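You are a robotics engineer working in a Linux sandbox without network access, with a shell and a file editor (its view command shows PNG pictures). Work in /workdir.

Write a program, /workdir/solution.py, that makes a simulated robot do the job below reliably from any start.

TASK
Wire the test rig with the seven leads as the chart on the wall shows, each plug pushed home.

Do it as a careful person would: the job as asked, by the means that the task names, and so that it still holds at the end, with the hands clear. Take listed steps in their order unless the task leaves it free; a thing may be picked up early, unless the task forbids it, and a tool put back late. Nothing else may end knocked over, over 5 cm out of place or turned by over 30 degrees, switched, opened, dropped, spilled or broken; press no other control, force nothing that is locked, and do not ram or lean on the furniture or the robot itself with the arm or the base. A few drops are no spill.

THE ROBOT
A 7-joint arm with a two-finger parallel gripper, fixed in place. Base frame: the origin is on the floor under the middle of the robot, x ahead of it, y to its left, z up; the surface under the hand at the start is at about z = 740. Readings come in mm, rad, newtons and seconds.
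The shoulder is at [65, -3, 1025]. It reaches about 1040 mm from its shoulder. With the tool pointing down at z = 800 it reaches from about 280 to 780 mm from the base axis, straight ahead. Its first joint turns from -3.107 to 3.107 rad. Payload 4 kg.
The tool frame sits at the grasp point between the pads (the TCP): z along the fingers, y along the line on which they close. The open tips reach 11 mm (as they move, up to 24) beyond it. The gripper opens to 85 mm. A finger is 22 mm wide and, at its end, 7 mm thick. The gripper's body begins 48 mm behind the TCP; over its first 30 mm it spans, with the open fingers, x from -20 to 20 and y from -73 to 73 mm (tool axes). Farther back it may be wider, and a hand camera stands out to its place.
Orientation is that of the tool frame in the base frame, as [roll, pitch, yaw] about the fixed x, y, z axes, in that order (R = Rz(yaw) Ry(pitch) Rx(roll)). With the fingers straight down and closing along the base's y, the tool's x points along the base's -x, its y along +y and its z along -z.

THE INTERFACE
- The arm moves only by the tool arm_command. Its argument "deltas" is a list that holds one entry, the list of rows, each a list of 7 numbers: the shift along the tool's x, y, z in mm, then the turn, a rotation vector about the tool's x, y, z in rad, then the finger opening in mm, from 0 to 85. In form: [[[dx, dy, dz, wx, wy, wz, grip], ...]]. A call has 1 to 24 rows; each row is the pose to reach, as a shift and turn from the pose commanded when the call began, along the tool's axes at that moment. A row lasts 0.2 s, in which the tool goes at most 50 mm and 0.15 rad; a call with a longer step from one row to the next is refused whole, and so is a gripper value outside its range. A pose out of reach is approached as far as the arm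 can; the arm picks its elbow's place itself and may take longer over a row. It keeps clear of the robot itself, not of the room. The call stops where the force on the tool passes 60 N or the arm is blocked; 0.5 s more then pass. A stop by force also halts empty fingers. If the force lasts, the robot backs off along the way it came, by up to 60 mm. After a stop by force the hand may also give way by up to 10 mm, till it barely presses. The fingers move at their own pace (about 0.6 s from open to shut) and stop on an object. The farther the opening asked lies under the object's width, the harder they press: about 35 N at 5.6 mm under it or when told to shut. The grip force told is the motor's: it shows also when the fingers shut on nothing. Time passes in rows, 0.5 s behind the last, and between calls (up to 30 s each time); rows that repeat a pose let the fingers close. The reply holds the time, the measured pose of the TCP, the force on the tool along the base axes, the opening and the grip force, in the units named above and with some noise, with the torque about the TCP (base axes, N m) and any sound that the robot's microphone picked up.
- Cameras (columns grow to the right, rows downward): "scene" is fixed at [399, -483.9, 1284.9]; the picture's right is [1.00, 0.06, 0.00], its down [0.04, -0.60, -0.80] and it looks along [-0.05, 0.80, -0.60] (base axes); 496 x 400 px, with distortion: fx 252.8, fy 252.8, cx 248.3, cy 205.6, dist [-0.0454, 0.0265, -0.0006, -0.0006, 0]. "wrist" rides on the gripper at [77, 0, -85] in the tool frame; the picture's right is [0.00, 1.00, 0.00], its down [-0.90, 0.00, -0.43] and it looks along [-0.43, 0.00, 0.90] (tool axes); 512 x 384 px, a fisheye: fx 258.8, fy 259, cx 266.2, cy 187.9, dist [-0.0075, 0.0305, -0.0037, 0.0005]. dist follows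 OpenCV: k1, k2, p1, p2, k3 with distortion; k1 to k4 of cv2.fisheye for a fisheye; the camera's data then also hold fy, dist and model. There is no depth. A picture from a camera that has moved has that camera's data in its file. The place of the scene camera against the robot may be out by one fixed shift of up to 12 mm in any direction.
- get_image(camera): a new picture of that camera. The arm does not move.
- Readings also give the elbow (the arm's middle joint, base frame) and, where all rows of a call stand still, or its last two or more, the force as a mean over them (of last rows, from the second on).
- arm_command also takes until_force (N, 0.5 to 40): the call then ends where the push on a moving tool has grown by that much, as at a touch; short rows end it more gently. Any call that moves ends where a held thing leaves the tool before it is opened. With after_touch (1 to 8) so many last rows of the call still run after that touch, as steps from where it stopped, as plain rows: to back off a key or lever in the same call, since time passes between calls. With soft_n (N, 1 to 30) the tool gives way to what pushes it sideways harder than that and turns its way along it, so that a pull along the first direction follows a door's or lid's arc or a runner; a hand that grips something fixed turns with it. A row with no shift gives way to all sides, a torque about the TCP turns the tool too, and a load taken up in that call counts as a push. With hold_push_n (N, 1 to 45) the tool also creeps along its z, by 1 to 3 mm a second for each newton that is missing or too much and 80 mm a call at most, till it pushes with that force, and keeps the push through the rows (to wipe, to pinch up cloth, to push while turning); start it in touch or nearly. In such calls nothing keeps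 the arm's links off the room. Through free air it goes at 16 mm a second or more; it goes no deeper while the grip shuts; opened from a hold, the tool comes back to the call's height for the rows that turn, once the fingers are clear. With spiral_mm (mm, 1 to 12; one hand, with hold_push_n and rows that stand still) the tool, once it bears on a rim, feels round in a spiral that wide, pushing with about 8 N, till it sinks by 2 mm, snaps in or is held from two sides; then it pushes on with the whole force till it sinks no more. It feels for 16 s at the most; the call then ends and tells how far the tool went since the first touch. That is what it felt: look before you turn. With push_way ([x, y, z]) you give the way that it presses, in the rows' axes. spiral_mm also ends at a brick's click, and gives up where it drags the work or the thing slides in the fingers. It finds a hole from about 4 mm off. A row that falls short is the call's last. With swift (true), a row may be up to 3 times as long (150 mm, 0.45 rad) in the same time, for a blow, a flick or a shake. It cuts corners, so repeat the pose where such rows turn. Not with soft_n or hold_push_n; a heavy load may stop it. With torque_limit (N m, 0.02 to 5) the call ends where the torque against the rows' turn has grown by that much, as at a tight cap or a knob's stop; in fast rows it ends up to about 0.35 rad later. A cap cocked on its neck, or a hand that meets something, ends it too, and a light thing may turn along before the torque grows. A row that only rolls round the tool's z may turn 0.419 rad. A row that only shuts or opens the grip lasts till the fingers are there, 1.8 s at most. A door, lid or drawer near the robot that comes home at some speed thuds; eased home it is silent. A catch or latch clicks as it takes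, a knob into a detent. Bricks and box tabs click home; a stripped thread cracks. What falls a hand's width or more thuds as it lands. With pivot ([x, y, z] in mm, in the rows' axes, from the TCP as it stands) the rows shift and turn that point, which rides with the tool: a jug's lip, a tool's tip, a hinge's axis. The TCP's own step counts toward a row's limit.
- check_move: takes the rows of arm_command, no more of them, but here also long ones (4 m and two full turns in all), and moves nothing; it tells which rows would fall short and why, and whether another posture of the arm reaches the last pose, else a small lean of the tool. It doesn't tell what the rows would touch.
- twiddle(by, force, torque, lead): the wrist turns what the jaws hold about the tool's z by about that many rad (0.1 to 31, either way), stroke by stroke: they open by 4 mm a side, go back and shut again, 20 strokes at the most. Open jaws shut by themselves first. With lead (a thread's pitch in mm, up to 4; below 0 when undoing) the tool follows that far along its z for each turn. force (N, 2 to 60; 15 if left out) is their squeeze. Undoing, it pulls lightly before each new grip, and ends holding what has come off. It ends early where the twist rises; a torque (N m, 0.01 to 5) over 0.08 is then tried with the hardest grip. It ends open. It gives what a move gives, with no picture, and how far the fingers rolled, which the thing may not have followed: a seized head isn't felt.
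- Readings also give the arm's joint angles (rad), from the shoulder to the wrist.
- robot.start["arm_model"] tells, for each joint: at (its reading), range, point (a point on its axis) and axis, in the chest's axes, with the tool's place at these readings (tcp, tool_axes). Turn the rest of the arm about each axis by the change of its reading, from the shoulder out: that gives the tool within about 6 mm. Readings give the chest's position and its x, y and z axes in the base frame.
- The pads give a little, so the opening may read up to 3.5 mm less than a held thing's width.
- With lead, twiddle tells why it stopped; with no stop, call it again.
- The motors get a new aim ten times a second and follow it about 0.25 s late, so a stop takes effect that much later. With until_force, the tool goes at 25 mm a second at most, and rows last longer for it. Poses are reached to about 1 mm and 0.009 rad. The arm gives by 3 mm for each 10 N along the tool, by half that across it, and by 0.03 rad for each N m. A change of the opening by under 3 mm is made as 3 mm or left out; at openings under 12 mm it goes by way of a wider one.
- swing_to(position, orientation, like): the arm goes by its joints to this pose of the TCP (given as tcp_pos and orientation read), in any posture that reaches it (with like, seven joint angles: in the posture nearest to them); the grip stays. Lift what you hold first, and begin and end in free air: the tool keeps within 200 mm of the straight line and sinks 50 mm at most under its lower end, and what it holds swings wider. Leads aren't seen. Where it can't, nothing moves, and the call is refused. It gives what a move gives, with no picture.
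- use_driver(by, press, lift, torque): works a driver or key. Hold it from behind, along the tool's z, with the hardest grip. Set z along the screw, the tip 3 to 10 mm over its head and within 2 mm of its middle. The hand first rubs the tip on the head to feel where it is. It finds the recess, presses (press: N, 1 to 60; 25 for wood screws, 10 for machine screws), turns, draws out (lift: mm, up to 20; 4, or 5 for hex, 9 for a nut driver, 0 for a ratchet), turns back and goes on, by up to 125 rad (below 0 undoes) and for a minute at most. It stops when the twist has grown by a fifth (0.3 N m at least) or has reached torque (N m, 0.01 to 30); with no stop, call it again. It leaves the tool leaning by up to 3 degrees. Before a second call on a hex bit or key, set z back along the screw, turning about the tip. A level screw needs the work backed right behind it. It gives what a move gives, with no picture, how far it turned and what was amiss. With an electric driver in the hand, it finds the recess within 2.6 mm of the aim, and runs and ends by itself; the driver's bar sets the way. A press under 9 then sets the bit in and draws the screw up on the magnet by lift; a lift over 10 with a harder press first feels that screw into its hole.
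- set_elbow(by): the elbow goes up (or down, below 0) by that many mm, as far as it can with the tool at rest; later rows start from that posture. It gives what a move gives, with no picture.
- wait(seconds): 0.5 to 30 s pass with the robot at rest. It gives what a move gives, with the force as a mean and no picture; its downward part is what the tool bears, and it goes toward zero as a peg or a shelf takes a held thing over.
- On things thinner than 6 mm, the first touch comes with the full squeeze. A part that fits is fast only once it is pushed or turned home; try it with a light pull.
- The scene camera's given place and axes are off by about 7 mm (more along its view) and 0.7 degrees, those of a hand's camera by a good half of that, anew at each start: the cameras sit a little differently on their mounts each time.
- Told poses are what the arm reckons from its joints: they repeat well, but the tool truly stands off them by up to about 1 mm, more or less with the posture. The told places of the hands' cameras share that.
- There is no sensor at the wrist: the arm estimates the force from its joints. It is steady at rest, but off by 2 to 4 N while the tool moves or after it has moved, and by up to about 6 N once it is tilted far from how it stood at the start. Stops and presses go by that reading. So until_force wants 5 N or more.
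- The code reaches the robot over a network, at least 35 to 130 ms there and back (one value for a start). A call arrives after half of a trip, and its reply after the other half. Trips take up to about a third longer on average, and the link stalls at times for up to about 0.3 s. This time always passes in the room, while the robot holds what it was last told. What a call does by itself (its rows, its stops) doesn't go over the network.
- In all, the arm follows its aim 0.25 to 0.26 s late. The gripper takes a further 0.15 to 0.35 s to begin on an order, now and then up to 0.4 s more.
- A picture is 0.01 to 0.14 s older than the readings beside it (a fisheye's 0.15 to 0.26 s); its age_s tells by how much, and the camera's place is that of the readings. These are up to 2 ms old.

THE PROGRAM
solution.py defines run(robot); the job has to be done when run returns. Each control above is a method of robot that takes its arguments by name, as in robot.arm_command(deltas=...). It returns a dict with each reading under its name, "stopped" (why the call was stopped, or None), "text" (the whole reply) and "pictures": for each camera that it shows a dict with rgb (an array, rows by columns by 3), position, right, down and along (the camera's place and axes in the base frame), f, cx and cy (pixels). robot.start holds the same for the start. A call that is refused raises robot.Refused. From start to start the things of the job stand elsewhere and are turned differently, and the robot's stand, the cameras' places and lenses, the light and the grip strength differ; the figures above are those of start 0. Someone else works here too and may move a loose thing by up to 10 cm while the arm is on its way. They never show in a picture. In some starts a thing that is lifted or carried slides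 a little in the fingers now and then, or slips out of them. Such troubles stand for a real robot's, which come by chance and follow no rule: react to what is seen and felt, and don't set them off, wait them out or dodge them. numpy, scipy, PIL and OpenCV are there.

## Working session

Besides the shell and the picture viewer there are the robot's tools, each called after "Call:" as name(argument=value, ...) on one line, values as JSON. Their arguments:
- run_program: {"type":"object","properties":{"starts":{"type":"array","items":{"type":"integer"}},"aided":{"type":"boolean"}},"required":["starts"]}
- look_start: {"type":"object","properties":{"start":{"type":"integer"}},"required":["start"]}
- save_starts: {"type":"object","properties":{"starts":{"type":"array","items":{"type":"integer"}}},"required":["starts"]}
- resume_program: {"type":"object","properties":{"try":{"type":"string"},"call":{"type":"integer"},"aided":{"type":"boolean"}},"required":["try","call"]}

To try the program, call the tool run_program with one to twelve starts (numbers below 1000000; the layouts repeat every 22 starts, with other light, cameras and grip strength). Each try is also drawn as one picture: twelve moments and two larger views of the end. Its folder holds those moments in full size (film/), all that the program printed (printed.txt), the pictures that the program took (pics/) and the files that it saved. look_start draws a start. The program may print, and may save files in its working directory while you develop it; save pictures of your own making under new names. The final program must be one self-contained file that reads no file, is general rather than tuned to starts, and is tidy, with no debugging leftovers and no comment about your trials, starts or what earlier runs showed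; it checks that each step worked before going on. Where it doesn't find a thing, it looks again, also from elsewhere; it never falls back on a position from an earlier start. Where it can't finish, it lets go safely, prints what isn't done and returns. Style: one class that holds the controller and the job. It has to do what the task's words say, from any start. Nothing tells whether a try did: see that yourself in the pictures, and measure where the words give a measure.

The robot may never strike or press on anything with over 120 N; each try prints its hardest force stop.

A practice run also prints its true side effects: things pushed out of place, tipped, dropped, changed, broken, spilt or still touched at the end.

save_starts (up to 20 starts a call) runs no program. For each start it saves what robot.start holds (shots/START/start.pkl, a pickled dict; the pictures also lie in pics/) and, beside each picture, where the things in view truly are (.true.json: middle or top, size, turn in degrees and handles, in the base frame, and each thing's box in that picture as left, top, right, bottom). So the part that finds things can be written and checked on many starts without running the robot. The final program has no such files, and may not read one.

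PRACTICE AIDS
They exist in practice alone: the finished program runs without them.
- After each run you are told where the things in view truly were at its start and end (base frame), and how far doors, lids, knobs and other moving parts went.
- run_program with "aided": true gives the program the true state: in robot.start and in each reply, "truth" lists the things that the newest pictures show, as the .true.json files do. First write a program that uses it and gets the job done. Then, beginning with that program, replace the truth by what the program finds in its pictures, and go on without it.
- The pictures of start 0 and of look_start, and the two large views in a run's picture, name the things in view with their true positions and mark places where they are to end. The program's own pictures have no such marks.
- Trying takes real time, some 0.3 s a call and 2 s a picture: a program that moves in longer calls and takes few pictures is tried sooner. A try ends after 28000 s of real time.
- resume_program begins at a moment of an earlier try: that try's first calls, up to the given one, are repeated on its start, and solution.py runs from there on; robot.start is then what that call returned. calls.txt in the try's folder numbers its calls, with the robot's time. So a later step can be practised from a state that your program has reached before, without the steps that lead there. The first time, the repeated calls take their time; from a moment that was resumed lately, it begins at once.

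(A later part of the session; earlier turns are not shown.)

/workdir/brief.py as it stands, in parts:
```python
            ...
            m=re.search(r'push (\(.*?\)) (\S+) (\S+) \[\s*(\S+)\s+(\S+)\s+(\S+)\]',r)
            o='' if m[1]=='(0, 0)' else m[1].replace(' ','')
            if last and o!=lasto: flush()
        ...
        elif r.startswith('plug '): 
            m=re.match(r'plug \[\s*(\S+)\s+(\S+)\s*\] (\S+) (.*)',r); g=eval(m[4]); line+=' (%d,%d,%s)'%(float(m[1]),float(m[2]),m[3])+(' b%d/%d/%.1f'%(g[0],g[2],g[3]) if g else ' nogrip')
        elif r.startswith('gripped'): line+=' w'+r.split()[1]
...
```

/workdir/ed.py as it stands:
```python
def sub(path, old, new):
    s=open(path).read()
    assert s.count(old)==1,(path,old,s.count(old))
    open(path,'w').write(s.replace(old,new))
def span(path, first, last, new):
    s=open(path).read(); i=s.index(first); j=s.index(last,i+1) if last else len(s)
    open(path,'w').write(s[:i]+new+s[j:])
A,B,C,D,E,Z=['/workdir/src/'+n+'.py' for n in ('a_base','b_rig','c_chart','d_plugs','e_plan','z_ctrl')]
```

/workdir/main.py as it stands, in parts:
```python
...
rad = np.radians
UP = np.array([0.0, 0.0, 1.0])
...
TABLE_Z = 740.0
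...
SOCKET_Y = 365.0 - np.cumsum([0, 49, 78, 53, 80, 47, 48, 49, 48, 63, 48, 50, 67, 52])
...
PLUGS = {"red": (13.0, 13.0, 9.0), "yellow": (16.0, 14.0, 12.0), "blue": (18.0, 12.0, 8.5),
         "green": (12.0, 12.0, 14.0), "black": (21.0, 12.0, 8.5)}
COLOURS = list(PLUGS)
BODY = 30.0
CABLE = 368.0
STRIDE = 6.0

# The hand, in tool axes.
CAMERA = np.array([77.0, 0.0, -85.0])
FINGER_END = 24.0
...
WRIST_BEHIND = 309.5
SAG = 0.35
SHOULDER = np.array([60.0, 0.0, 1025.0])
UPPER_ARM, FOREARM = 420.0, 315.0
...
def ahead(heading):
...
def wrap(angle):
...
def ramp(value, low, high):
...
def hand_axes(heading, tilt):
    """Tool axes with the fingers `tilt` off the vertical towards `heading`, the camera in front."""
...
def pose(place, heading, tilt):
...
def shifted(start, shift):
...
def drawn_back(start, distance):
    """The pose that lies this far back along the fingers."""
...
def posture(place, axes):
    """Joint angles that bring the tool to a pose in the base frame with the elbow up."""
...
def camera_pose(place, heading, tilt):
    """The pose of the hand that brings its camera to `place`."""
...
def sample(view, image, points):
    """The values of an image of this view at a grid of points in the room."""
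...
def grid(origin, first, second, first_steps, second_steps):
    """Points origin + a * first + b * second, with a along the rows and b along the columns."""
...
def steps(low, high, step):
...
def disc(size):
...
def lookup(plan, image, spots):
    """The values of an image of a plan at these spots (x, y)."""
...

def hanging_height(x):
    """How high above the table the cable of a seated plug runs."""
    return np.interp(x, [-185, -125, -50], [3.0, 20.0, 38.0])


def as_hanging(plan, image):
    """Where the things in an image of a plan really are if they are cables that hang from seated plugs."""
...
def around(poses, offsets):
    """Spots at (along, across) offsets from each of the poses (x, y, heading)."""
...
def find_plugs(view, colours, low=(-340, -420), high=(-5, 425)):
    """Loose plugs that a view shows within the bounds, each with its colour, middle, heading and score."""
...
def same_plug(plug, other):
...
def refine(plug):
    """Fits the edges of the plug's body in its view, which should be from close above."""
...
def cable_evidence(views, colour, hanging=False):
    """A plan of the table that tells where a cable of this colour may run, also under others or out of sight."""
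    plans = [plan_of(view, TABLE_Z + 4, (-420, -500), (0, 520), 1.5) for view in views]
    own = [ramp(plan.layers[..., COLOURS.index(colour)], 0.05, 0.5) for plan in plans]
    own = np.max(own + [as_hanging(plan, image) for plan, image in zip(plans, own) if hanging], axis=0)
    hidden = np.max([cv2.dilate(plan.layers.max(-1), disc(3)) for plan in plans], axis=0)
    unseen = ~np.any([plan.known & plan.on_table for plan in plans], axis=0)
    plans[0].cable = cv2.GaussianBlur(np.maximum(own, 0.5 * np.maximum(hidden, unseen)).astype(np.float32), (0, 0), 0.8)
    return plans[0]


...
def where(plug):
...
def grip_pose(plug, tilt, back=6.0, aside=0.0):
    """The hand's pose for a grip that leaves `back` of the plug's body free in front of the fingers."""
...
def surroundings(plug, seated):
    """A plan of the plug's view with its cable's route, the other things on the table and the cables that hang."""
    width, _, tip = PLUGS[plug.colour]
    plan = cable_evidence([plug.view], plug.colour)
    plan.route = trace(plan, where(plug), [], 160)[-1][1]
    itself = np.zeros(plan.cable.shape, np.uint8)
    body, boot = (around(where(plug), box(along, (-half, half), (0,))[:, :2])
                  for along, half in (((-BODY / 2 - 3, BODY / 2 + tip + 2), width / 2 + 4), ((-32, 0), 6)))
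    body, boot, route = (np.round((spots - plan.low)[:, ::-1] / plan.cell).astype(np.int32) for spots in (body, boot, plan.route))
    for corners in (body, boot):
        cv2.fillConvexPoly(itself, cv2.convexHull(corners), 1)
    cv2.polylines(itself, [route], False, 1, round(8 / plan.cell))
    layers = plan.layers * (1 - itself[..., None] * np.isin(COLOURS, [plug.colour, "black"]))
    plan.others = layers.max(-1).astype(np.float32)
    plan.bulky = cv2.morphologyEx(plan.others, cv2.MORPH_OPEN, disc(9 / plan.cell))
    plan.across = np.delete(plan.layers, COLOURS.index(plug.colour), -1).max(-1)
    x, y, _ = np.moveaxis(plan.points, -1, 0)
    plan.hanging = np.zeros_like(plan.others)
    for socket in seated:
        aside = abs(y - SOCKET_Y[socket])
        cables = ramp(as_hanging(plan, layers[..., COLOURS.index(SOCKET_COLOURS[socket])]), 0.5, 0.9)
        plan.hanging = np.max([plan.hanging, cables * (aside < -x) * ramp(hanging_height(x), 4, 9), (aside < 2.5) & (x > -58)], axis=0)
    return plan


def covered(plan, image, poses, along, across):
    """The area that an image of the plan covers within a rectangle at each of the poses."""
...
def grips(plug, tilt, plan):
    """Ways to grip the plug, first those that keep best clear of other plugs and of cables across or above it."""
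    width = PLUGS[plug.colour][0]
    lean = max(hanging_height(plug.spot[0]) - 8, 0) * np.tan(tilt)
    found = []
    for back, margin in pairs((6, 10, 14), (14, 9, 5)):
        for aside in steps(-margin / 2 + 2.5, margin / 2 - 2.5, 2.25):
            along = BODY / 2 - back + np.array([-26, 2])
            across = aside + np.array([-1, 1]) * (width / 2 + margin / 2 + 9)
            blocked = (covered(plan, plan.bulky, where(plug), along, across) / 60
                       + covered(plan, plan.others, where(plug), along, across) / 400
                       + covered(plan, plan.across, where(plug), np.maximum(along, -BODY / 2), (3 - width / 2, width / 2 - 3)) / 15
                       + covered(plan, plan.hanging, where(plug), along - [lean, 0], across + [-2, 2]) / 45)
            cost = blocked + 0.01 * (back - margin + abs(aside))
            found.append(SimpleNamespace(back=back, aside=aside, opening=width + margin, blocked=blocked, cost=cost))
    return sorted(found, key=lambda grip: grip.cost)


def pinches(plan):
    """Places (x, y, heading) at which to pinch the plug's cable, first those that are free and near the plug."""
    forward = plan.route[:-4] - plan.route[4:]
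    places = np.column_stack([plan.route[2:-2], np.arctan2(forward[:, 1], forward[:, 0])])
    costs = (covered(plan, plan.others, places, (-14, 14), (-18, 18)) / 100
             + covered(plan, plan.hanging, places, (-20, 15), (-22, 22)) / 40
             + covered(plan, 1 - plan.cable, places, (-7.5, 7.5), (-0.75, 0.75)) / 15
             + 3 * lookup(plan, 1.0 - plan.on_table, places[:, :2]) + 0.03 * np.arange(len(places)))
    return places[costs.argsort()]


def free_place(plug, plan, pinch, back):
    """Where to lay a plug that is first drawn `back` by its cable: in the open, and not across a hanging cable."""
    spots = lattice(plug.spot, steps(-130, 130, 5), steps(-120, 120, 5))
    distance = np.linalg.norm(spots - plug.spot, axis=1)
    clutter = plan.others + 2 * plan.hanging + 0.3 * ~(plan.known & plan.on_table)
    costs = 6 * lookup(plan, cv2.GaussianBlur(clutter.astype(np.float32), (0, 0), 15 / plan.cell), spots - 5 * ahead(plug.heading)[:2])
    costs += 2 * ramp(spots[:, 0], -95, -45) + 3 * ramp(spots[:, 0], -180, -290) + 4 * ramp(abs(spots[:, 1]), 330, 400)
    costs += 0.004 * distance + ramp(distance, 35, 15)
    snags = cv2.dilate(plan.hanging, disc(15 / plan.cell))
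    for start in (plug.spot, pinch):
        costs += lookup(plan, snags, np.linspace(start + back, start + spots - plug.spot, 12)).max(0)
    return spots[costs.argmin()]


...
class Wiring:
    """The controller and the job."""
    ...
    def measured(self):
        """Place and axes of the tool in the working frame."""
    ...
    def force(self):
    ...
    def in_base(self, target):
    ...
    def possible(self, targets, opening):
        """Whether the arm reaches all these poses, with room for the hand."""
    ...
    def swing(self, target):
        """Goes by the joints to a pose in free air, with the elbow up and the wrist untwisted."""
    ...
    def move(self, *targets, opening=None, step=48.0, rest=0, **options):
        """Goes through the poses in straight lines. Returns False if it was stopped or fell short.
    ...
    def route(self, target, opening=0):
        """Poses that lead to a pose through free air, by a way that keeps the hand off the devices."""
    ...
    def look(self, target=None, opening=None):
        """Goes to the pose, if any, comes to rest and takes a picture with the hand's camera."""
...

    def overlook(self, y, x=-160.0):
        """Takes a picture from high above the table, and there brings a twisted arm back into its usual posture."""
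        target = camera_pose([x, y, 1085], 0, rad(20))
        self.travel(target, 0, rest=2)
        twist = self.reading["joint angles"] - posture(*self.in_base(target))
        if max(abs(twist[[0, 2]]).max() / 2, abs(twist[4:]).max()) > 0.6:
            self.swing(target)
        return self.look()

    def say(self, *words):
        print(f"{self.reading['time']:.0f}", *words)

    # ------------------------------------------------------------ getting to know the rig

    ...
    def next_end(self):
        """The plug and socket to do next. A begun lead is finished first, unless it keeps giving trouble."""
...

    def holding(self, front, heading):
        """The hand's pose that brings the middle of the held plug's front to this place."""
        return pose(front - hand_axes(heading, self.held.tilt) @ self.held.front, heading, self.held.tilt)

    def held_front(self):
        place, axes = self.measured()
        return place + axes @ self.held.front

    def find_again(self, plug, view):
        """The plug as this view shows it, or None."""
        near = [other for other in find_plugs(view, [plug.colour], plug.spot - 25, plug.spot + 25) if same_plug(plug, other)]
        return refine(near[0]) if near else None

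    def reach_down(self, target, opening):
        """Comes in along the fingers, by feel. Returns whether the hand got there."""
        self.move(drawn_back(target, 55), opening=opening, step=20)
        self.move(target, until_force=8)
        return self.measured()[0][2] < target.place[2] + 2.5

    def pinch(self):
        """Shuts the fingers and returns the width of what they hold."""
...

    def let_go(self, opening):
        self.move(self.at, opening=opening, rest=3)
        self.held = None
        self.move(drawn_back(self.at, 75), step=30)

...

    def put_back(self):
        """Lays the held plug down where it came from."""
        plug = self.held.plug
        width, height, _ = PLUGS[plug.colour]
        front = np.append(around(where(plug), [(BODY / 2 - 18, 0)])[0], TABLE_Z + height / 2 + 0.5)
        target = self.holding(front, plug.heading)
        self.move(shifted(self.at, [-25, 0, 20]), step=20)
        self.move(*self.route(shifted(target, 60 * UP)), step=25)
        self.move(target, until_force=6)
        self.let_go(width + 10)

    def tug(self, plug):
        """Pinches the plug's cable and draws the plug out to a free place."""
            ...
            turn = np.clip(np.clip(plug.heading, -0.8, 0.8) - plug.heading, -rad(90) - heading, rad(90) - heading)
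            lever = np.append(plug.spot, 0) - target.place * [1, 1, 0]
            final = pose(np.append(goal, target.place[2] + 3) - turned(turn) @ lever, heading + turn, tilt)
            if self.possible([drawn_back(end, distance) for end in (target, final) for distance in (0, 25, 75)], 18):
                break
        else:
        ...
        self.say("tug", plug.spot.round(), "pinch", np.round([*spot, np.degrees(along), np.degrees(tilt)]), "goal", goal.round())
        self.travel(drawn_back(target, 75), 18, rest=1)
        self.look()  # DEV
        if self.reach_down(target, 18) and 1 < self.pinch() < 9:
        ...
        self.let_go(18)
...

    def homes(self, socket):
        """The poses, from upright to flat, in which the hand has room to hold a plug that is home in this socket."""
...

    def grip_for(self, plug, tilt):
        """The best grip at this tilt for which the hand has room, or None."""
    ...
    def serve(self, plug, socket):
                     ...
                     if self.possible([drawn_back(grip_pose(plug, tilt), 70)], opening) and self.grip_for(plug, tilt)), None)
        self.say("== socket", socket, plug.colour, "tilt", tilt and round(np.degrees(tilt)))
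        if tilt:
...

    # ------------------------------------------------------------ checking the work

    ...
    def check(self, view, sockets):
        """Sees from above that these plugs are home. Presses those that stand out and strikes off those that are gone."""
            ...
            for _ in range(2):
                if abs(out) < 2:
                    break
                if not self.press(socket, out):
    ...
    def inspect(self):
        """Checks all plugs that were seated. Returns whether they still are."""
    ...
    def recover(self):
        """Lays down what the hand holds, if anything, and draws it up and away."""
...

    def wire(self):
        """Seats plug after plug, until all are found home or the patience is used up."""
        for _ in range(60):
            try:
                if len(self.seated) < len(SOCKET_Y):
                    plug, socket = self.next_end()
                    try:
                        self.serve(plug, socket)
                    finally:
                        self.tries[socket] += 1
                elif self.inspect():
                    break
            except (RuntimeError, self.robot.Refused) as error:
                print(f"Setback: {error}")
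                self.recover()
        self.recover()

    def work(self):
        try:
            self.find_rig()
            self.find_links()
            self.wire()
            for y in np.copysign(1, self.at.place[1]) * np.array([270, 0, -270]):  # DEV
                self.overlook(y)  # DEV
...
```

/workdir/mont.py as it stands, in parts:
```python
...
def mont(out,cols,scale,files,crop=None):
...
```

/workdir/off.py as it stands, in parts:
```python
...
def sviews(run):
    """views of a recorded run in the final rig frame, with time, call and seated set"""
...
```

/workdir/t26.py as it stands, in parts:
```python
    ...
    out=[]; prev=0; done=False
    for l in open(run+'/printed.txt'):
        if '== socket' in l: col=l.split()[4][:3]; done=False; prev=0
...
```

View /workdir/v/a.png

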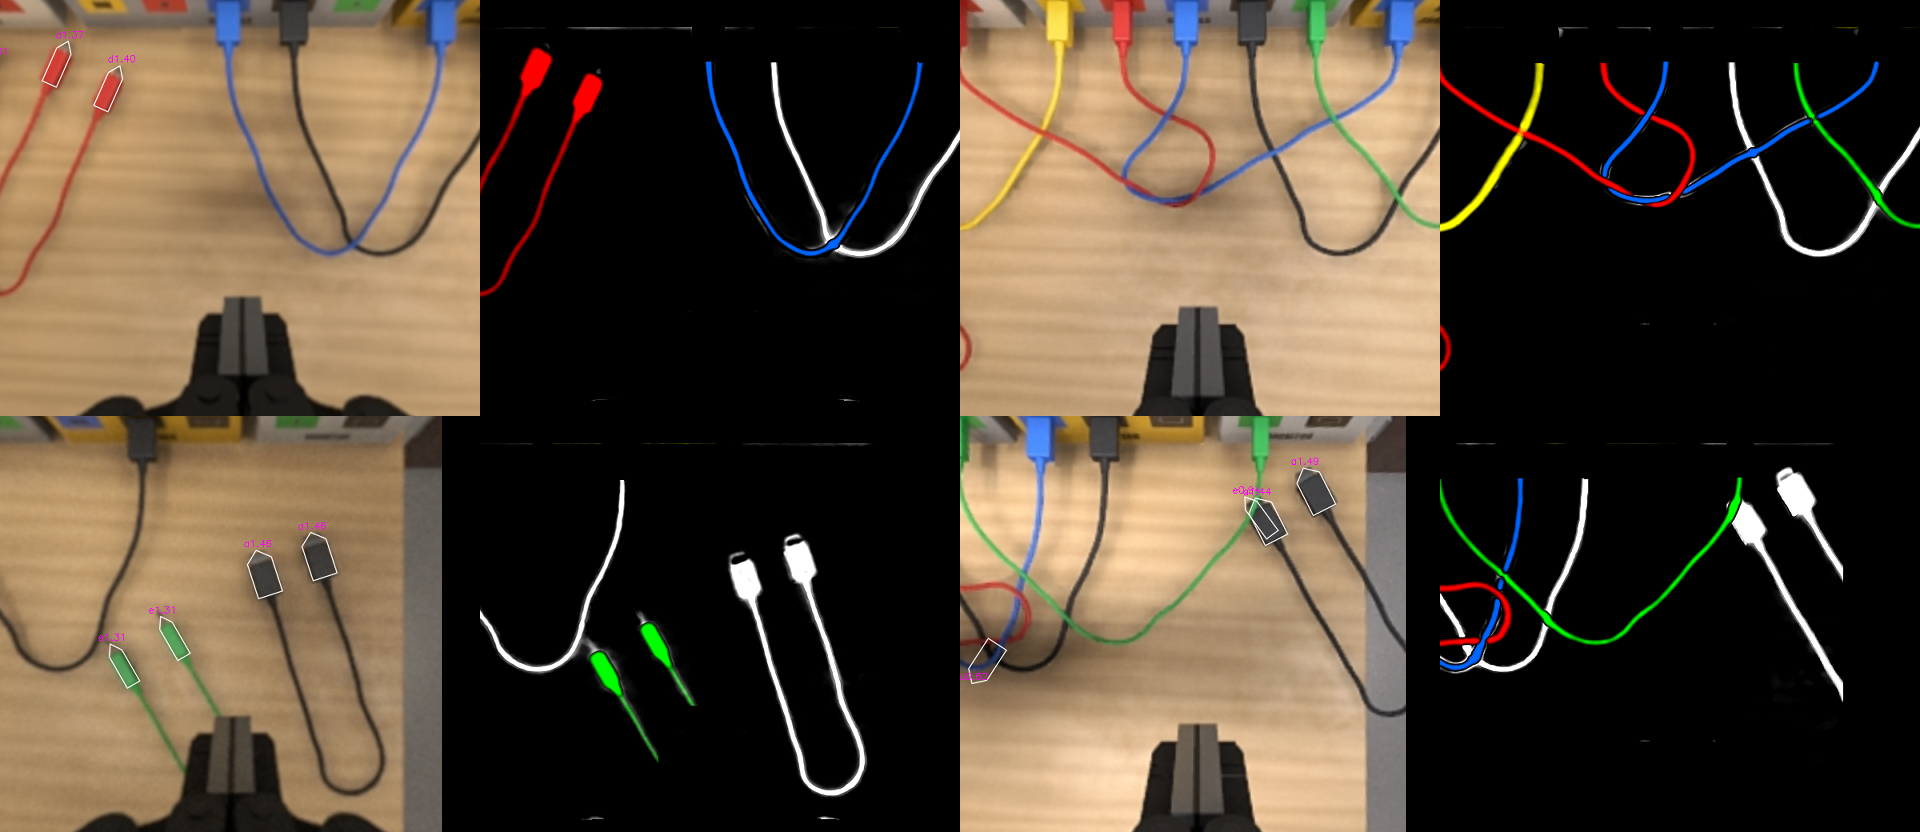

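```bash
cd /workdir && cat > e2.py <<'E'
from ed import *
sub(D,'''    own = np.max(own + [as_hanging(plan, image) for plan, image in zip(plans, own) if hanging], axis=0)
''','''    own = [image * (1 - bulk(plan, plan.layers[..., COLOURS.index(colour)])) for plan, image in zip(plans, own)]
    own = np.max(own + [as_hanging(plan, image) for plan, image in zip(plans, own) if hanging], axis=0)
''')
sub(D,'''def hanging_height(x):''','''def bulk(plan, image):
    """What is too thick for a cable in an image of a plan."""
    return cv2.morphologyEx(image, cv2.MORPH_OPEN, disc(9 / plan.cell))


def hanging_height(x):''')
sub(E,'''    plan.bulky = cv2.morphologyEx(plan.others, cv2.MORPH_OPEN, disc(9 / plan.cell))
''','''    plan.bulky = bulk(plan, plan.layers.max(-1)) * (1 - itself)
''')
sub(E,'''             + covered(plan, 1 - plan.cable, places, (-7.5, 7.5), (-0.75, 0.75)) / 15
''','''             + covered(plan, ramp(cv2.dilate(plan.cable, disc(3)), 0.75, 0.55), places, (-7.5, 7.5), (-0.75, 0.75)) / 6
''')
E
python3 e2.py && python3 build.py && cat > t28.py <<'E'
# tug plans on logged views
from t11 import *
import re
ims=[]
for run in sys.argv[1:]:
    V=sviews('runs/'+run); n=0
    for l in open('runs/'+run+'/printed.txt'):
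        if '== socket' in l: col=l.split()[4]
        m=re.match(r'(\d+) tug \[\s*(\S+)\s+(\S+)\s*\]',l)
        if not m or int(m[1])>1400: continue
        v=min(V,key=lambda v:abs(v.t-float(m[1]))); c=np.array([float(m[2]),float(m[3])])
        near=sorted(find_plugs(v,[col],c-25,c+25),key=lambda p:np.linalg.norm(p.spot-c))
        if not near: print('none',run,l); continue
        plug=refine(near[0]); plan=surroundings(plug,v.seated); P=pinches(plan); goal=free_place(plug,plan,P[0,:2],-35*ahead(P[0,2])[:2])
        k=1.4; G=grid(np.r_[c,744],ahead(0),ahead(np.pi/2),steps(50,-170,-1/k),steps(115,-115,-1/k))
        im=np.clip(sample(v,v.rgb,G)[...,::-1]*1.2,0,255).astype(np.uint8)
        px=lambda q:np.stack([(115-(q[:,1]-c[1]))*k,(50-(q[:,0]-c[0]))*k],1).astype(np.int32)
        for q in px(plan.route): cv2.circle(im,tuple(q),1,(255,255,0))
        cv2.polylines(im,[px(around(P[0],[(11,15),(11,-15),(-11,-15),(-11,15)]))],True,(255,255,255))
        cv2.circle(im,tuple(px(goal[None])[0]),6,(255,0,255),2); cv2.circle(im,tuple(px(plug.spot[None])[0]),3,(255,255,255),1)
        cv2.putText(im,'%s t%s %.2f'%(run[9:],m[1],np.median(lookup(plan,cv2.dilate(plan.cable,disc(3)),plan.route[:15]))),(3,300),0,0.5,(0,255,255)); ims.append(im)
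mont('v/a.png',6,1,ims)
E
python3 t28.py 014_start3 014_start5 014_start6 014_start9 014_start10 014_start13
```

```text
none 014_start13 1150 tug [-233.  394.] pinch [-269.  394.    6.    5.] goal [-178.  324.]
```

View /workdir/v/a.png

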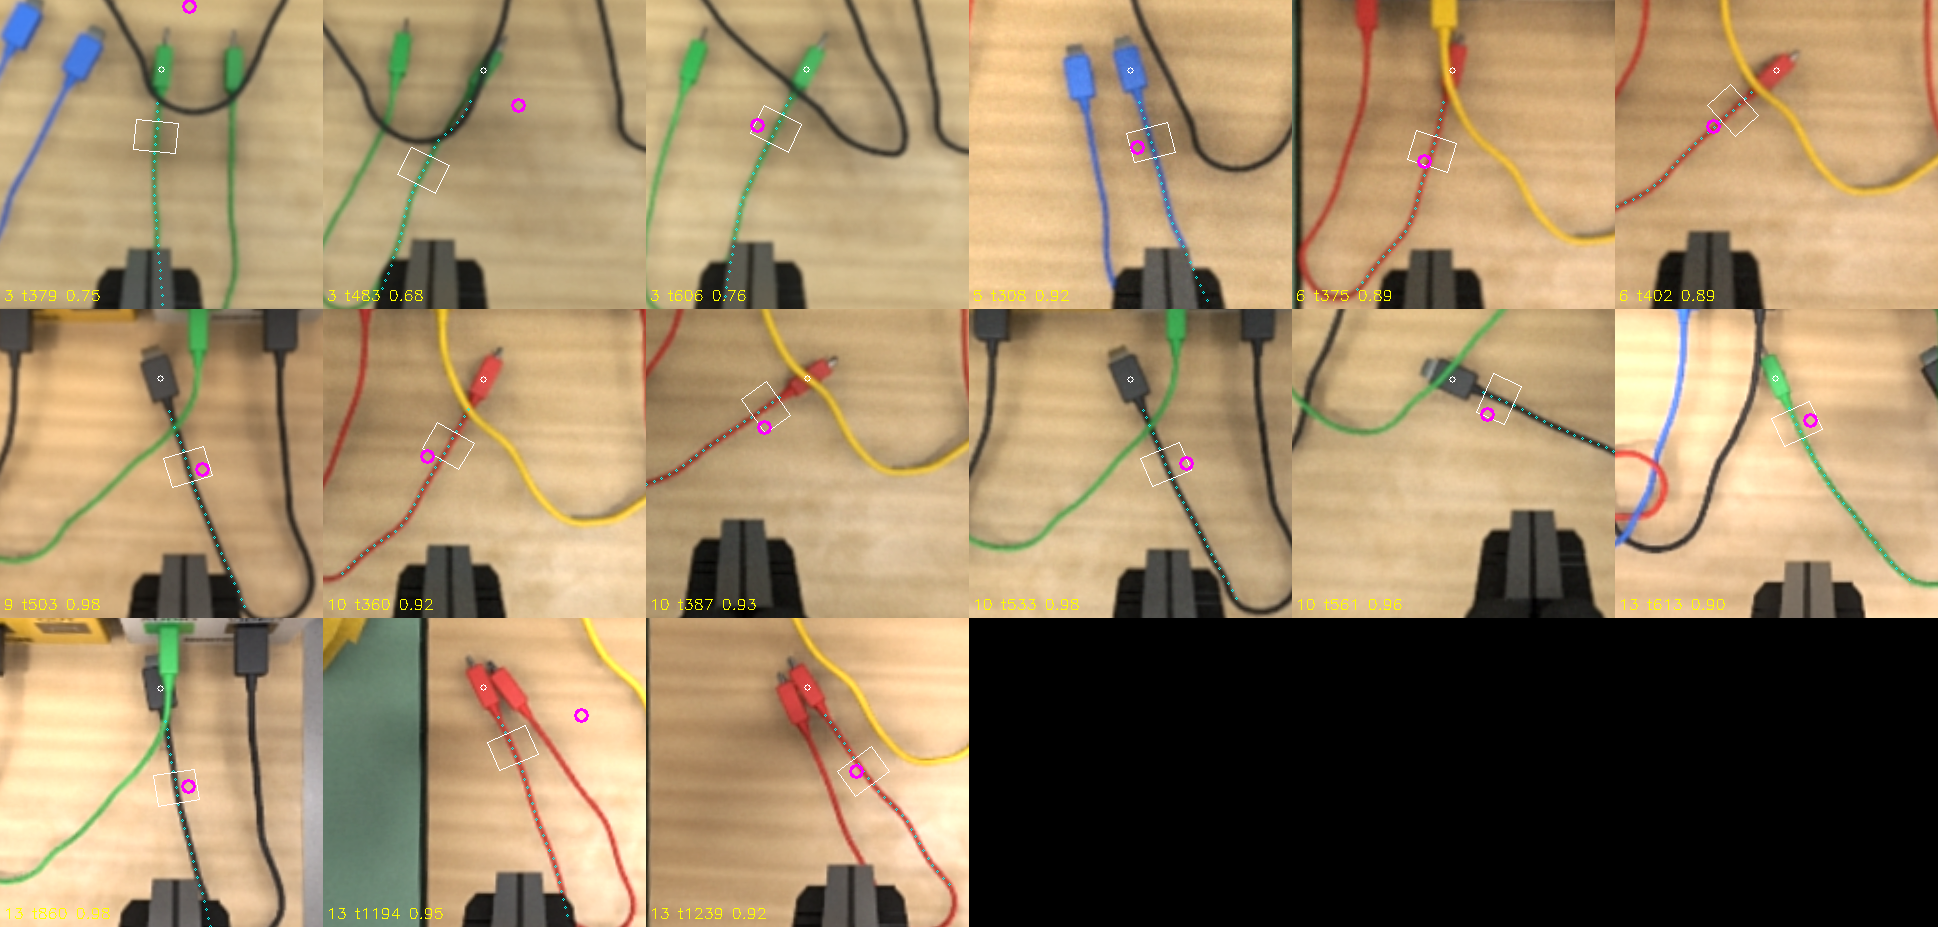

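```bash
cd /workdir && cat > e3.py <<'E'
from ed import *
sub(E,'''    plan.bulky = bulk(plan, plan.layers.max(-1)) * (1 - itself)
''','''    plan.bulky = bulk(plan, plan.layers.max(-1)) * (1 - itself)
    plan.foreign = ramp(cv2.dilate(plan.layers[..., COLOURS.index(plug.colour)], disc(3)), 0.3, 0.1)
''')
sub(E,'''ramp(cv2.dilate(plan.cable, disc(3)), 0.75, 0.55), places''','''plan.foreign, places''')
sub(E,'''    snags = cv2.dilate(plan.hanging, disc(15 / plan.cell))''','''    snags = cv2.dilate(np.maximum(plan.hanging, plan.bulky), disc(15 / plan.cell))''')
sub(E,'''    """Ways to grip the plug, first those that keep best clear of other plugs and of cables across or above it."""
''','''    """Ways to grip the plug at this tilt, each with how much other plugs and cables beside, across or above it are in the way."""
''')
sub(E,'''                       + covered(plan, plan.others, where(plug), along, across) / 400
''','''                       + covered(plan, plan.others, where(plug), along, across) / (400 if tilt < rad(30) else 80)
''')
sub(E,'''SimpleNamespace(back=back, aside=aside, opening=width + margin, blocked=blocked, cost=cost))
    return sorted(found, key=lambda grip: grip.cost)''','''SimpleNamespace(tilt=tilt, back=back, aside=aside, opening=width + margin, blocked=blocked, cost=cost))
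    return found''')
sub(A,'''SAG = 0.35
''','''SAG, NOD = 0.35, 0.0025
''')
sub(A,'''STRIDE = 6.0
''','''STRIDE = 6.0
# Ways to offer a plug that may have lain askew when it was gripped: nose up (degrees), to the left, up.
OFFERS = ((0, 0, 0), (6, 0, 0), (-6, 0, -3), (13, 0, 0), (0, 0, -3), (0, 0, 3), (-11, 0, -5.5), (19, 0, 0), (0, 3, 0), (0, -3, 0))
''')

span(Z,'''    def overlook(self''','''    def say(self''','''    def overlook(self, y, x=-160.0):
        """Takes a picture from high above the table, and there brings a twisted arm back into its usual posture."""
        targets = [camera_pose([x + shift, y, 1085], 0, rad(20)) for shift in (0, -40, 40, -80)]
        target = next((target for target in targets if self.possible([target], 0)), targets[0])
        arrived = self.move(*self.route(target), opening=0, rest=2)
        if not arrived and (self.at.place[2] < 940 or "force" in str(self.reading["stopped"])):
            raise RuntimeError("the way up was barred")
        twist = self.reading["joint angles"] - posture(*self.in_base(target))
        if not arrived or max(abs(twist[[0, 2]]).max() / 2, abs(twist[4:]).max()) > 0.6:
            self.swing(target)
        return self.look()

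''')
span(Z,'''    def holding(self''','''    def held_front(''','''    def holding(self, front, heading, pitch=0.0):
        """The hand's pose that brings the middle of the held plug's front to this place, its nose raised by `pitch`."""
        tilt = self.held.tilt + pitch
        return pose(front - hand_axes(heading, tilt) @ self.held.front, heading, tilt)

''')
span(Z,'''    def find_again(self''','''    def reach_down(''','''    def find_again(self, plug, view):
        """The plug as this view shows it, or None."""
        near = [other for other in find_plugs(view, [plug.colour], plug.spot - 25, plug.spot + 25)
                if np.linalg.norm(other.spot - plug.spot) < 15 and abs(wrap(other.heading - plug.heading)) < 0.5]
        return refine(max(near, key=lambda other: other.score - np.linalg.norm(other.spot - plug.spot) / 25)) if near else None

''')
span(Z,'''    def let_go(self''','''    def put_back(''','''    def let_go(self, opening, gently=False):
        """Opens the fingers and draws them back; if `gently`, it sheds a cable that clings to them."""
        self.move(self.at, opening=opening, rest=3)
        self.held = None
        if gently:
            start = self.at
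            for side in (-1, 1, 0):
                if self.move(drawn_back(start, 75), until_force=7):
                    return
                self.move(shifted(drawn_back(start, 8), 12 * side * ahead(start.heading + np.pi / 2)), until_force=10)
        self.move(drawn_back(self.at, 75), step=30)

    def pick(self, plug, grip):
        """Grips the plug and lifts it. Returns False, with the hand empty and clear, if that fails."""
        width, height, _ = PLUGS[plug.colour]
        target = grip_pose(plug, grip.tilt, grip.back, grip.aside)
        if self.reach_down(target, grip.opening) and abs(self.pinch() - width) < 1.5:
            place, axes = self.measured()
            front = np.append(around(where(plug), [(BODY / 2, 0)])[0], TABLE_Z + height / 2)
            self.held = SimpleNamespace(plug=plug, tilt=grip.tilt, front=(front - place) @ axes * [1, 0, 1])
            self.say("gripped", self.reading["width"], self.reading["finger_force"], self.held.front.round(1))
            back = -18 * ahead(plug.heading)
            self.move(shifted(self.at, back + 8 * UP), shifted(self.at, back + 60 * UP), step=20)
            return True
        self.say("missed", self.reading["width"])
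        self.look()  # DEV
        self.let_go(grip.opening, gently=True)
        return False

''')
sub(Z,'''        self.move(drawn_back(target, 55), opening=opening, step=20)
''','''        self.travel(drawn_back(target, 55), opening, step=20)
''')
span(Z,'''        self.travel(drawn_back(target, 75), 18, rest=1)
''','''    def homes(self''','''        self.travel(drawn_back(target, 75), 16, rest=1)
        self.look()  # DEV
        if self.reach_down(target, 16) and 1 < self.pinch() < 9:
            self.say("pinched", self.reading["width"])
            if not self.move(shifted(target, back + 4 * UP), shifted(target, back + 20 * UP), shifted(final, 17 * UP), until_force=10):
                slack = (target.place - self.at.place) * [1, 1, 0]
                self.move(shifted(self.at, slack * min(1, 25 / (np.linalg.norm(slack) + 1e-9))), step=20)
            self.move(shifted(self.at, (final.place[2] - self.at.place[2]) * UP), until_force=8)
        self.let_go(18, gently=True)

    def push(self, socket, pitch, offset):
        """Pushes the held plug at the socket, harder step by step. Returns whether it snapped home.

        The wrist sags and nods under the load, so the aim allows for both and gives way to what is felt from the side.
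        """
        tip = PLUGS[self.held.plug.colour][2]
        mouth = self.sockets[socket] + [-tip, *offset]
        self.move(self.holding(mouth - [6, 0, 0], 0, pitch), step=10, rest=2)
        mouth = mouth + np.clip(mouth - self.held_front(), -1.5, 1.5) * [0, 1, 1]
        idle, self.heard = self.force(), ""
        depth, give = 0.0, np.zeros(3)
        for travel in np.arange(tip - 2, tip + 34, 4):
            snapped = "snap" in self.heard
            strain = max(0, travel - max(depth, tip - 4.5))
            going = self.move(self.holding(mouth + give + [travel, 0, SAG * strain], 0, pitch + NOD * strain), step=4, rest=2)
            depth, load = self.held_front()[0] - mouth[0], idle - self.force()
            give -= load * [0, 0.2, 0.15]
            self.say("  push", (round(np.degrees(pitch)), *offset), travel, round(depth, 1), load.round(), self.reading["width"], self.heard)
            if snapped or not going or load[0] > 46 or depth > tip + 6 or (load[0] > 21 and (depth < tip - 6.5 or "snap" in self.heard)):
                break
        if "snap" in self.heard:
            self.move(self.holding(mouth + [min(depth, tip), 0, 0], 0, pitch), step=8)
            return True
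        self.move(self.holding(mouth - [12, 0, 0], 0, pitch), step=10)
        return False

    def plug_in(self, socket):
        """Carries the held plug to its socket and pushes it home; lays it back if it won't go in."""
        width, _, tip = PLUGS[self.held.plug.colour]
        self.travel(self.holding(self.sockets[socket] + [-tip - 25, 0, 20], 0), step=25, rest=2)
        self.look()  # DEV
        for degrees, *offset in OFFERS:
            if self.reading["width"] < width - 2:
                raise RuntimeError("a plug slipped out of the fingers")
            home = self.holding(self.sockets[socket] + [0, *offset], 0, rad(degrees))
            if degrees and not self.possible([home, drawn_back(home, 75)], width + 10):
                continue
            if self.push(socket, rad(degrees), offset):
                self.seated.add(socket)
                self.loose = [other for other in self.loose if not same_plug(other, self.held.plug)]
                self.phantoms = []
                self.let_go(width + 10)
                self.check(self.look(), [socket])
                return
        self.balked ^= {socket}
        self.put_back()

''')
span(Z,'''    def grip_for(self''','''    # ------------------------------------------------------------ checking''','''    def grip_for(self, plug, socket):
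        """The best grip for which the hand has room, or None. A flat hand pushes best, an upright one needs least room."""
        plan = surroundings(plug, self.seated)
        liked = rad(45 if socket in self.balked else 35)
        options = [grip for home in self.homes(socket) for grip in grips(plug, home.tilt, plan)]
        for grip in sorted(options, key=lambda grip: grip.cost + abs(grip.tilt - liked) + 0.4 * np.isclose(grip.tilt, rad(25))):
            target = grip_pose(plug, grip.tilt, grip.back, grip.aside)
            lifted = shifted(target, 30 * UP - 18 * ahead(plug.heading))
            if self.possible([target, drawn_back(target, 15), drawn_back(target, 30), drawn_back(target, 55), lifted], grip.opening):
                return grip
        return None

    def serve(self, plug, socket):
        """Brings a plug to its socket, or else draws it to where it is easier to take."""
        opening = PLUGS[plug.colour][0] + 14
        stations = [drawn_back(grip_pose(plug, tilt), 70) for tilt in rad([20, 35, 45])]
        station = next((station for station in stations if self.possible([station], opening)), None)
        self.say("== socket", socket, plug.colour, "tilt", station and round(np.degrees(station.tilt)))
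        if station:
            seen = self.find_again(plug, self.look(station, opening))
            if not seen:
                self.say("not there")
                self.phantoms.append(plug)
                return
            plug, grip = seen, self.grip_for(seen, socket)
            self.say("plug", plug.spot.round(1), round(np.degrees(plug.heading)), grip and [round(float(v), 2) for v in vars(grip).values()])
            if grip and grip.blocked < 1.2 + self.tries[socket] and self.pick(plug, grip):
                self.plug_in(socket)
                return
        self.tug(plug)

''')
sub(Z,'''                if abs(out) < 2:
''','''                if -3.5 < out < 2:
''')
span(Z,'''    def wire(self''','''    def work(self''','''    def wire(self):
        """Seats plug after plug, until all are found home or the patience is used up."""
        shaken = False
        for _ in range(70):
            try:
                if shaken:
                    shaken = False
                    self.inspect()
                elif len(self.seated) < len(SOCKET_Y):
                    plug, socket = self.next_end()
                    try:
                        self.serve(plug, socket)
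                    finally:
                        self.tries[socket] += 1
                elif self.inspect():
                    break
            except (RuntimeError, self.robot.Refused) as error:
                print(f"Setback: {error}")
                shaken = True
                self.recover()
        self.recover()

''')
E
python3 e3.py && python3 build.py && python3 - <<'E'
import re
s=open('/workdir/brief.py').read()
s=s.replace("o='' if m[1]=='(0, 0)'","o='' if m[1] in('(0, 0)','(0, 0, 0)')")
s=s.replace("(' b%d/%d/%.1f'%(g[0],g[2],g[3]) if g else ' nogrip')","((' b%d/%d/%.1f'%(g[0],g[2],g[3]) if len(g)==5 else ' T%d b%d/%d/%.1f'%(round(g[0]*57.3/5)*5,g[1],g[3],g[4])) if g else ' nogrip')")
open('/workdir/brief.py','w').write(s)
E
cat > t29.py <<'E'
# grip choice on logged close views
from off import *
import re
for run in sys.argv[1:]:
    V=sviews('runs/'+run); log=pickle.load(open('runs/%s/log.pkl'%run,'rb')); st=[r['state'] for n,kw,r in log if isinstance(r,dict) and 'state' in r][-1]
    w=Wiring(SimpleNamespace(start=log[0][2])); w.origin,w.frame,w.sockets=np.array(st['origin']),np.array(st['frame']),np.array(st['sockets']); out=[]
    for l in open('runs/'+run+'/printed.txt'):
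        if '== socket' in l: col=l.split()[4]; sock=int(l.split()[3])
        m=re.match(r'(\d+) plug \[\s*(\S+)\s+(\S+)\s*\] (\S+) (.*)',l)
        if not m or int(m[1])>700: continue
        v=min(V,key=lambda v:abs(v.t-float(m[1]))); w.seated=set(v.seated)
        plug=SimpleNamespace(colour=col,spot=np.array([float(m[2]),float(m[3])]),heading=rad(float(m[4])),view=v,score=1)
        t=time.time(); g=w.grip_for(plug,sock); st_=[round(np.degrees(t)) for t in rad([20,35,45]) if w.possible([drawn_back(grip_pose(plug,t),70)],30)][:1]
        out.append('S%d%s %.1f>T%d/%.1f'%(sock,st_,eval(m[5])[-2],round(np.degrees(g.tilt)),g.blocked))
    print(run,round(time.time()-t,2),*out,sep='; ')
E
python3 t29.py 014_start3 014_start5 014_start6 014_start9 014_start10 014_start13
```

```text
014_start3; 0.39; S0[20] 0.0>T35/0.0; S2[20] 0.0>T35/0.0; S3[20] 0.0>T35/0.0; S5[20] 0.0>T35/0.0; S1[20] 0.1>T35/0.2; S4[20] 0.0>T35/0.1; S7[20] 0.0>T35/0.0; S10[20] 0.0>T35/0.0; S13[20] 0.0>T35/0.0; S11[20] 0.0>T35/0.0; S8[20] 1.9>T15/2.2; S8[20] 0.0>T35/0.0; S12[20] 2.2>T35/2.2; S8[20] 0.0>T35/0.1; S12[20] 1.8>T35/2.3; S12[20] 0.0>T35/0.0; S8[20] 0.0>T35/0.0
014_start5; 0.4; S1[20] 0.0>T35/0.1; S4[20] 0.1>T35/0.1; S0[20] 0.0>T35/0.1; S2[20] 0.0>T35/0.0; S3[20] 0.1>T35/0.2; S5[20] 0.0>T35/0.0; S7[20] 0.0>T35/0.1; S10[20] 0.0>T35/0.0; S9[20] 2.4>T15/2.6; S9[20] 0.2>T15/0.4; S6[20] 0.1>T35/0.2; S8[20] 0.0>T35/0.0; S12[20] 0.0>T35/0.0; S13[20] 0.0>T35/0.0; S11[20] 0.0>T15/0.0
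014_start6; 0.35; S7[20] 0.0>T35/0.1; S10[20] 0.0>T35/0.0; S9[20] 0.1>T35/0.4; S6[20] 0.5>T15/0.6; S3[20] 0.0>T35/0.0; S5[20] 0.0>T35/0.0; S4[20] 0.0>T35/0.0; S1[20] 0.0>T35/0.0; S0[20] 0.0>T35/0.0; S2[20] 4.9>T15/5.0; S2[20] 4.4>T35/4.4; S2[20] 0.0>T35/0.0; S13[20] 0.0>T35/0.0; S11[20] 0.0>T35/0.0; S8[20] 0.0>T35/0.1; S12[20] 0.0>T35/0.0
014_start9; 0.35; S10[20] 0.1>T35/0.3; S7[20] 0.0>T35/0.1; S9[20] 0.1>T15/0.2; S6[20] 0.8>T15/0.9; S3[20] 0.1>T35/0.3; S5[20] 0.0>T35/0.1; S4[20] 0.1>T35/0.2; S1[20] 0.0>T35/0.1; S0[20] 0.0>T35/0.0; S2[20] 0.0>T35/0.0; S12[20] 0.0>T35/0.0; S8[20] 0.0>T35/0.0; S13[20] 0.0>T35/0.0; S11[20] 2.8>T35/2.8; S11[20] 0.0>T35/0.1
014_start10; 0.35; S7[20] 0.0>T35/0.1; S10[20] 0.0>T35/0.0; S9[20] 0.3>T15/0.5; S6[20] 0.4>T15/0.5; S5[20] 0.0>T35/0.0; S3[20] 0.0>T35/0.0; S4[20] 0.0>T35/0.0; S1[20] 0.0>T35/0.0; S0[20] 0.0>T35/0.0; S2[20] 1.6>T15/1.6; S2[20] 9.1>T15/9.1; S2[20] 0.0>T35/0.0; S8[20] 0.0>T35/0.2; S12[20] 0.0>T35/0.1; S13[20] 0.0>T35/0.0; S11[20] 2.1>T35/2.1; S11[20] 4.0>T15/4.0; S11[20] 0.0>T35/0.0
014_start13; 0.34; S7[20] 0.0>T35/0.0; S10[20] 0.0>T35/0.0; S6[20] 0.4>T15/0.4; S9[20] 1.1>T15/1.1; S6[20] 0.3>T15/0.3; S1[20] 0.0>T15/0.0; S4[20] 0.0>T35/0.2; S4[20] 0.0>T35/0.0; S12[20] 0.0>T35/0.0; S8[20] 1.8>T15/1.8; S8[20] 0.0>T35/0.0
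```

```bash
cd /workdir && python3 calls.py 014_start3 640 660 | cut -c1-120; grep -n "" runs/014_start3/calls.txt | sed -n '425,440p' | cut -c1-150
```

```text
426 arm_c 5 641.4 [ -50.8 -314.7  798.2] F [-0.9 -3.1 -0.7] T [0.11, -0.14, 0.26] 12.0  
427 arm_c 7 643.3 [ -36.9 -315.4  800.9] F [-9.5  0.   2.4] T [0.21, -0.19, 0.13] 12.0  
428 arm_c 4 644.7 [ -36.  -315.6  801.2] F [-13.4   0.2   2.2] T [0.06, 0.15, 0.14] 12.0  
429 arm_c 4 646.0 [ -32.1 -315.8  801.4] F [-15.4  -0.1   1. ] T [0.11, -0.14, 0.31] 12.0  
430 arm_c 4 647.3 [ -31.  -315.5  801.3] F [-19.6  -0.2  -0.1] T [0.05, -0.26, 0.38] 12.0  
431 arm_c 2 648.3 [ -31.5 -315.4  800.5] F [-0.1 -2.5 -0.7] T [0.04, -0.42, 0.06] 12.0  
432 arm_c 4 650.1 [ -32.  -314.9  800.3] F [-0.3 -2.  -0.1] T [0.19, -0.09, 0.12] 21.6  
433 arm_c 3 651.3 [ -74.7 -315.4  862.2] F [-0.4 -3.3 -0.9] T [0.22, -0.12, 0.24] 21.6  
435 arm_c 10 654.9 [-203.5   -0.6  978.5] F [ 0.5 -2.8 -1.7] T [0.24, -0.13, 0.02] 0.0  
437 arm_c 12 658.7 [-140.3 -139.2  837.9] F [-1.  -0.1  0.9] T [-0.14, -0.28, 0.09] 26.0  
439 arm_c 1 659.9 [-145.5 -133.8  823.4] F [-1.3  0.2 -0.5] T [0.01, -0.23, -0.04] 26.0  
425:425 639.8 s get_image
426:426 641.4 s arm_command
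427:427 643.3 s arm_command
428:428 644.7 s arm_command
429:429 646.0 s arm_command
430:430 647.3 s arm_command
431:431 648.3 s arm_command
432:432 650.1 s arm_command
433:433 651.3 s arm_command
434:434 651.3 s get_image
435:435 654.9 s arm_command
436:436 654.9 s get_image
437:437 658.7 s arm_command
438:438 658.8 s get_image
439:439 659.9 s arm_command
440:440 662.7 s arm_command
```

```bash
cd /workdir && python3 build.py resume runs/014_start3 435
```

```text
[0, 1, 2, 3, 4, 5, 7, 10, 11, 12, 13]
```

Call:
resume_program(try="014_start3", call=435, aided=true)

```text
start 3: the program ran to its end; ended at 913 s after 179 calls; force stops 1, the hardest at 70 N; side effects: none; picture: runs/015_start3/film.png
truly, at the start (base frame, mm): red power lead middle [143.0, 554.0, 743.0]; red power plug middle [246.0, 608.0, 746.0], turned -74.0 degrees; red power plug middle [259.0, 562.0, 746.0], turned -74.0 degrees; yellow network lead middle [218.0, 350.0, 743.0]; yellow network plug middle [296.0, 437.0, 747.0], turned -54.0 degrees; yellow network plug middle [324.0, 399.0, 747.0], turned -54.0 degrees; red power lead middle [317.0, 347.0, 743.0]; red power plug middle [415.0, 414.0, 746.0], turned -77.0 degrees; red power plug middle [426.0, 367.0, 746.0], turned -77.0 degrees; blue usb lead middle [376.0, 250.0, 743.0]; blue usb plug middle [477.0, 307.0, 746.0], turned -73.0 degrees; blue usb plug middle [491.0, 261.0, 746.0], turned -73.0 degrees; black video lead middle [511.0, 224.0, 744.0]; black video plug middle [597.0, 305.0, 746.0], turned -67.0 degrees; black video plug middle [615.0, 261.0, 746.0], turned -67.0 degrees; green audio lead middle [463.0, 117.0, 742.0]
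truly, at the end (base frame, mm): red power lead middle [263.0, 531.0, 760.0]; red power plug middle [295.0, 652.0, 780.0], turned -45.0 degrees; red power plug middle [385.0, 562.0, 780.0], turned -45.0 degrees; yellow network lead middle [335.0, 472.0, 765.0]; yellow network plug middle [331.0, 618.0, 780.0], turned -45.0 degrees; yellow network plug middle [480.0, 469.0, 780.0], turned -45.0 degrees; red power lead middle [398.0, 397.0, 761.0]; red power plug middle [423.0, 524.0, 780.0], turned -45.0 degrees; red power plug middle [512.0, 435.0, 780.0], turned -45.0 degrees; blue usb lead middle [527.0, 270.0, 763.0]; blue usb plug middle [546.0, 400.0, 780.0], turned -44.0 degrees; blue usb plug middle [659.0, 288.0, 780.0], turned -47.0 degrees; black video lead middle [577.0, 225.0, 763.0]; black video plug middle [581.0, 366.0, 780.0], turned -45.0 degrees; black video plug middle [692.0, 253.0, 779.0], turned -46.0 degrees; green audio lead middle [618.0, 197.0, 768.0]
0 43.6 [17.7 -0.  39.2]
732   push (0, 0, 0) 6.5 1.1 [11. -1. -3.] 18.0 
734   push (0, 0, 0) 10.5 1.8 [18. -1. -3.] 18.0 
735   push (0, 0, 0) 14.5 4.0 [20. -1. -2.] 18.0 
736   push (0, 0, 0) 18.5 4.1 [25. -2. -3.] 18.0 
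738   push (0, 0, 0) 22.5 9.7 [24. -1. -1.] 18.0 heard: snap
742 out 9 -0.9
754 survey 1 blu(-116,-6,54,1.5)
754 pairs blue [2]
754 == socket 6 blue tilt 20
757 plug [-117.3   -5.9] 53 [0.61, 6.0, 0.0, 32.0, 0.14, 0.06]
763 gripped 18.0 44.3 [11.  -0.  34.6]
770   push (0, 0, 0) 6.5 1.8 [ 9.  1. -2.] 18.0 
772   push (0, 0, 0) 10.5 4.4 [11.  0. -2.] 18.0 
773   push (0, 0, 0) 14.5 4.5 [18.  1. -3.] 18.0 
774   push (0, 0, 0) 18.5 8.4 [17. -0.  1.] 18.0 heard: snap
776   push (0, 0, 0) 22.5 8.5 [25.  0. -2.] 18.0 heard: snap
780 out 6 0.5
782 out 0 0.2
782 out 1 -0.0
784 out 2 -0.4
784 out 3 -0.1
785 out 4 0.4
785 out 5 0.1
785 out 6 0.4
787 out 7 inf
797 out 8 -0.5
799 out 9 0.4
799 out 10 1.0
799 out 11 -0.1
800 out 12 -0.4
800 out 13 -0.4
808 survey 3 bla(-43,-92,27,1.5)
808 pairs black [0]
808 == socket 7 black tilt 20
811 plug [-44.1 -92.4] 18 [0.26, 14.0, 0.0, 35.0, 6.89, 6.89]
814 tug [-45. -92.] pinch [-141. -172.   45.    5.] goal [-100.  -62.]
823 pinched 2.8
827 halted [-171. -184.  789.] stopped in row 3: the force on the tool changed by as much as was asked; the commanded pose now lies on the row's line, as far along as the tool got []
840 survey 2 bla(-41,-105,20,1.5)
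840 pairs black [2]
840 == socket 7 black tilt 20
843 plug [ -42.6 -105.7] 14 [0.26, 14.0, 0.0, 35.0, 3.78, 3.78]
846 tug [ -43. -106.] pinch [-142. -170.   41.    5.] goal [-118.  -76.]
854 pinched 4.4
856 halted [-149. -173.  770.] stopped in row 1: the held thing left the tool; the commanded pose is now the measured one []
866 survey 1 bla(-35,-114,11,1.3)
866 pairs black [2]
866 == socket 7 black tilt 20
868 plug [ -39.4 -113.6] 13 [0.26, 14.0, 0.0, 26.0, 1.08, 1.17]
874 gripped 20.8 43.6 [25.8 -0.  31.6]
881   push (0, 0, 0) 6.5 0.7 [ 6.  0. -1.] 20.8 
882   push (0, 0, 0) 10.5 1.7 [12.  0. -2.] 20.8 
883   push (0, 0, 0) 14.5 3.4 [17. -0. -2.] 20.8 
885   push (0, 0, 0) 18.5 4.3 [20. -0. -1.] 20.8 
886   push (0, 0, 0) 22.5 4.4 [27.  0. -2.] 20.8 
887   push (0, 0, 0) 26.5 8.8 [26. -0.  0.] 20.8 heard: snap
891 out 7 -0.5
894 out 12 0.1
894 out 13 -0.2
895 out 9 0.5
895 out 10 1.5
895 out 11 0.3
897 out 7 -0.2
897 out 8 0.1
898 out 4 0.4
898 out 5 -0.1
898 out 6 0.4
900 out 2 -0.0
900 out 3 0.0
902 out 0 0.1
902 out 1 -0.1
All seven leads are plugged in.
```

```bash
cd /workdir && head -42 runs/015_start3/printed.txt | cut -c1-120; python3 pics.py x0.95 015_start3 800 900
```

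```text
665 survey 3 gre(-127,-114,57,1.3)
665 pairs green [0]
665 == socket 8 green tilt 20
669 plug [-129.4 -117.3] 59 [0.61, 6.0, 4.5, 26.0, 0.0, -0.03]
675 gripped 12.0 43.2 [10.3  0.  34.6]
683   push (0, 0, 0) 12.0 0.5 [19. -0. -6.] 12.0 
684   push (0, 0, 0) 16.0 0.6 [26. -0. -6.] 12.0 
688   push (6, 0, 0) 12.0 1.5 [21. -2. -8.] 12.0 
693   push (-6, 0, -3) 12.0 1.1 [19. -1. -6.] 12.0 
694   push (-6, 0, -3) 16.0 1.1 [23. -1. -6.] 12.0 
699   push (13, 0, 0) 12.0 8.0 [ 9.  0. -1.] 12.0 
700   push (13, 0, 0) 16.0 8.4 [14.  1. -1.] 12.0 
701   push (13, 0, 0) 20.0 9.4 [20. -0. -1.] 12.0 
703   push (13, 0, 0) 24.0 14.2 [20.  1.  0.] 12.0 heard: snap
704   push (13, 0, 0) 28.0 14.3 [25.  1. -2.] 12.0 heard: snap
708 out 8 -0.5
716 survey 3 blu(-130,-6,-26,1.5) blu(-151,-49,-29,1.5)
716 pairs blue [0]
716 == socket 9 blue tilt 20
718 plug [-152.4  -50.2] -29 [0.61, 14.0, 0.0, 32.0, 0.26, 0.26]
725 gripped 18.0 43.6 [17.7 -0.  39.2]
732   push (0, 0, 0) 6.5 1.1 [11. -1. -3.] 18.0 
734   push (0, 0, 0) 10.5 1.8 [18. -1. -3.] 18.0 
735   push (0, 0, 0) 14.5 4.0 [20. -1. -2.] 18.0 
736   push (0, 0, 0) 18.5 4.1 [25. -2. -3.] 18.0 
738   push (0, 0, 0) 22.5 9.7 [24. -1. -1.] 18.0 heard: snap
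742 out 9 -0.9
754 survey 1 blu(-116,-6,54,1.5)
754 pairs blue [2]
754 == socket 6 blue tilt 20
757 plug [-117.3   -5.9] 53 [0.61, 6.0, 0.0, 32.0, 0.14, 0.06]
763 gripped 18.0 44.3 [11.  -0.  34.6]
770   push (0, 0, 0) 6.5 1.8 [ 9.  1. -2.] 18.0 
772   push (0, 0, 0) 10.5 4.4 [11.  0. -2.] 18.0 
773   push (0, 0, 0) 14.5 4.5 [18.  1. -3.] 18.0 
774   push (0, 0, 0) 18.5 8.4 [17. -0.  1.] 18.0 heard: snap
776   push (0, 0, 0) 22.5 8.5 [25.  0. -2.] 18.0 heard: snap
780 out 6 0.5
782 out 0 0.2
782 out 1 -0.0
784 out 2 -0.4
784 out 3 -0.1
20
```

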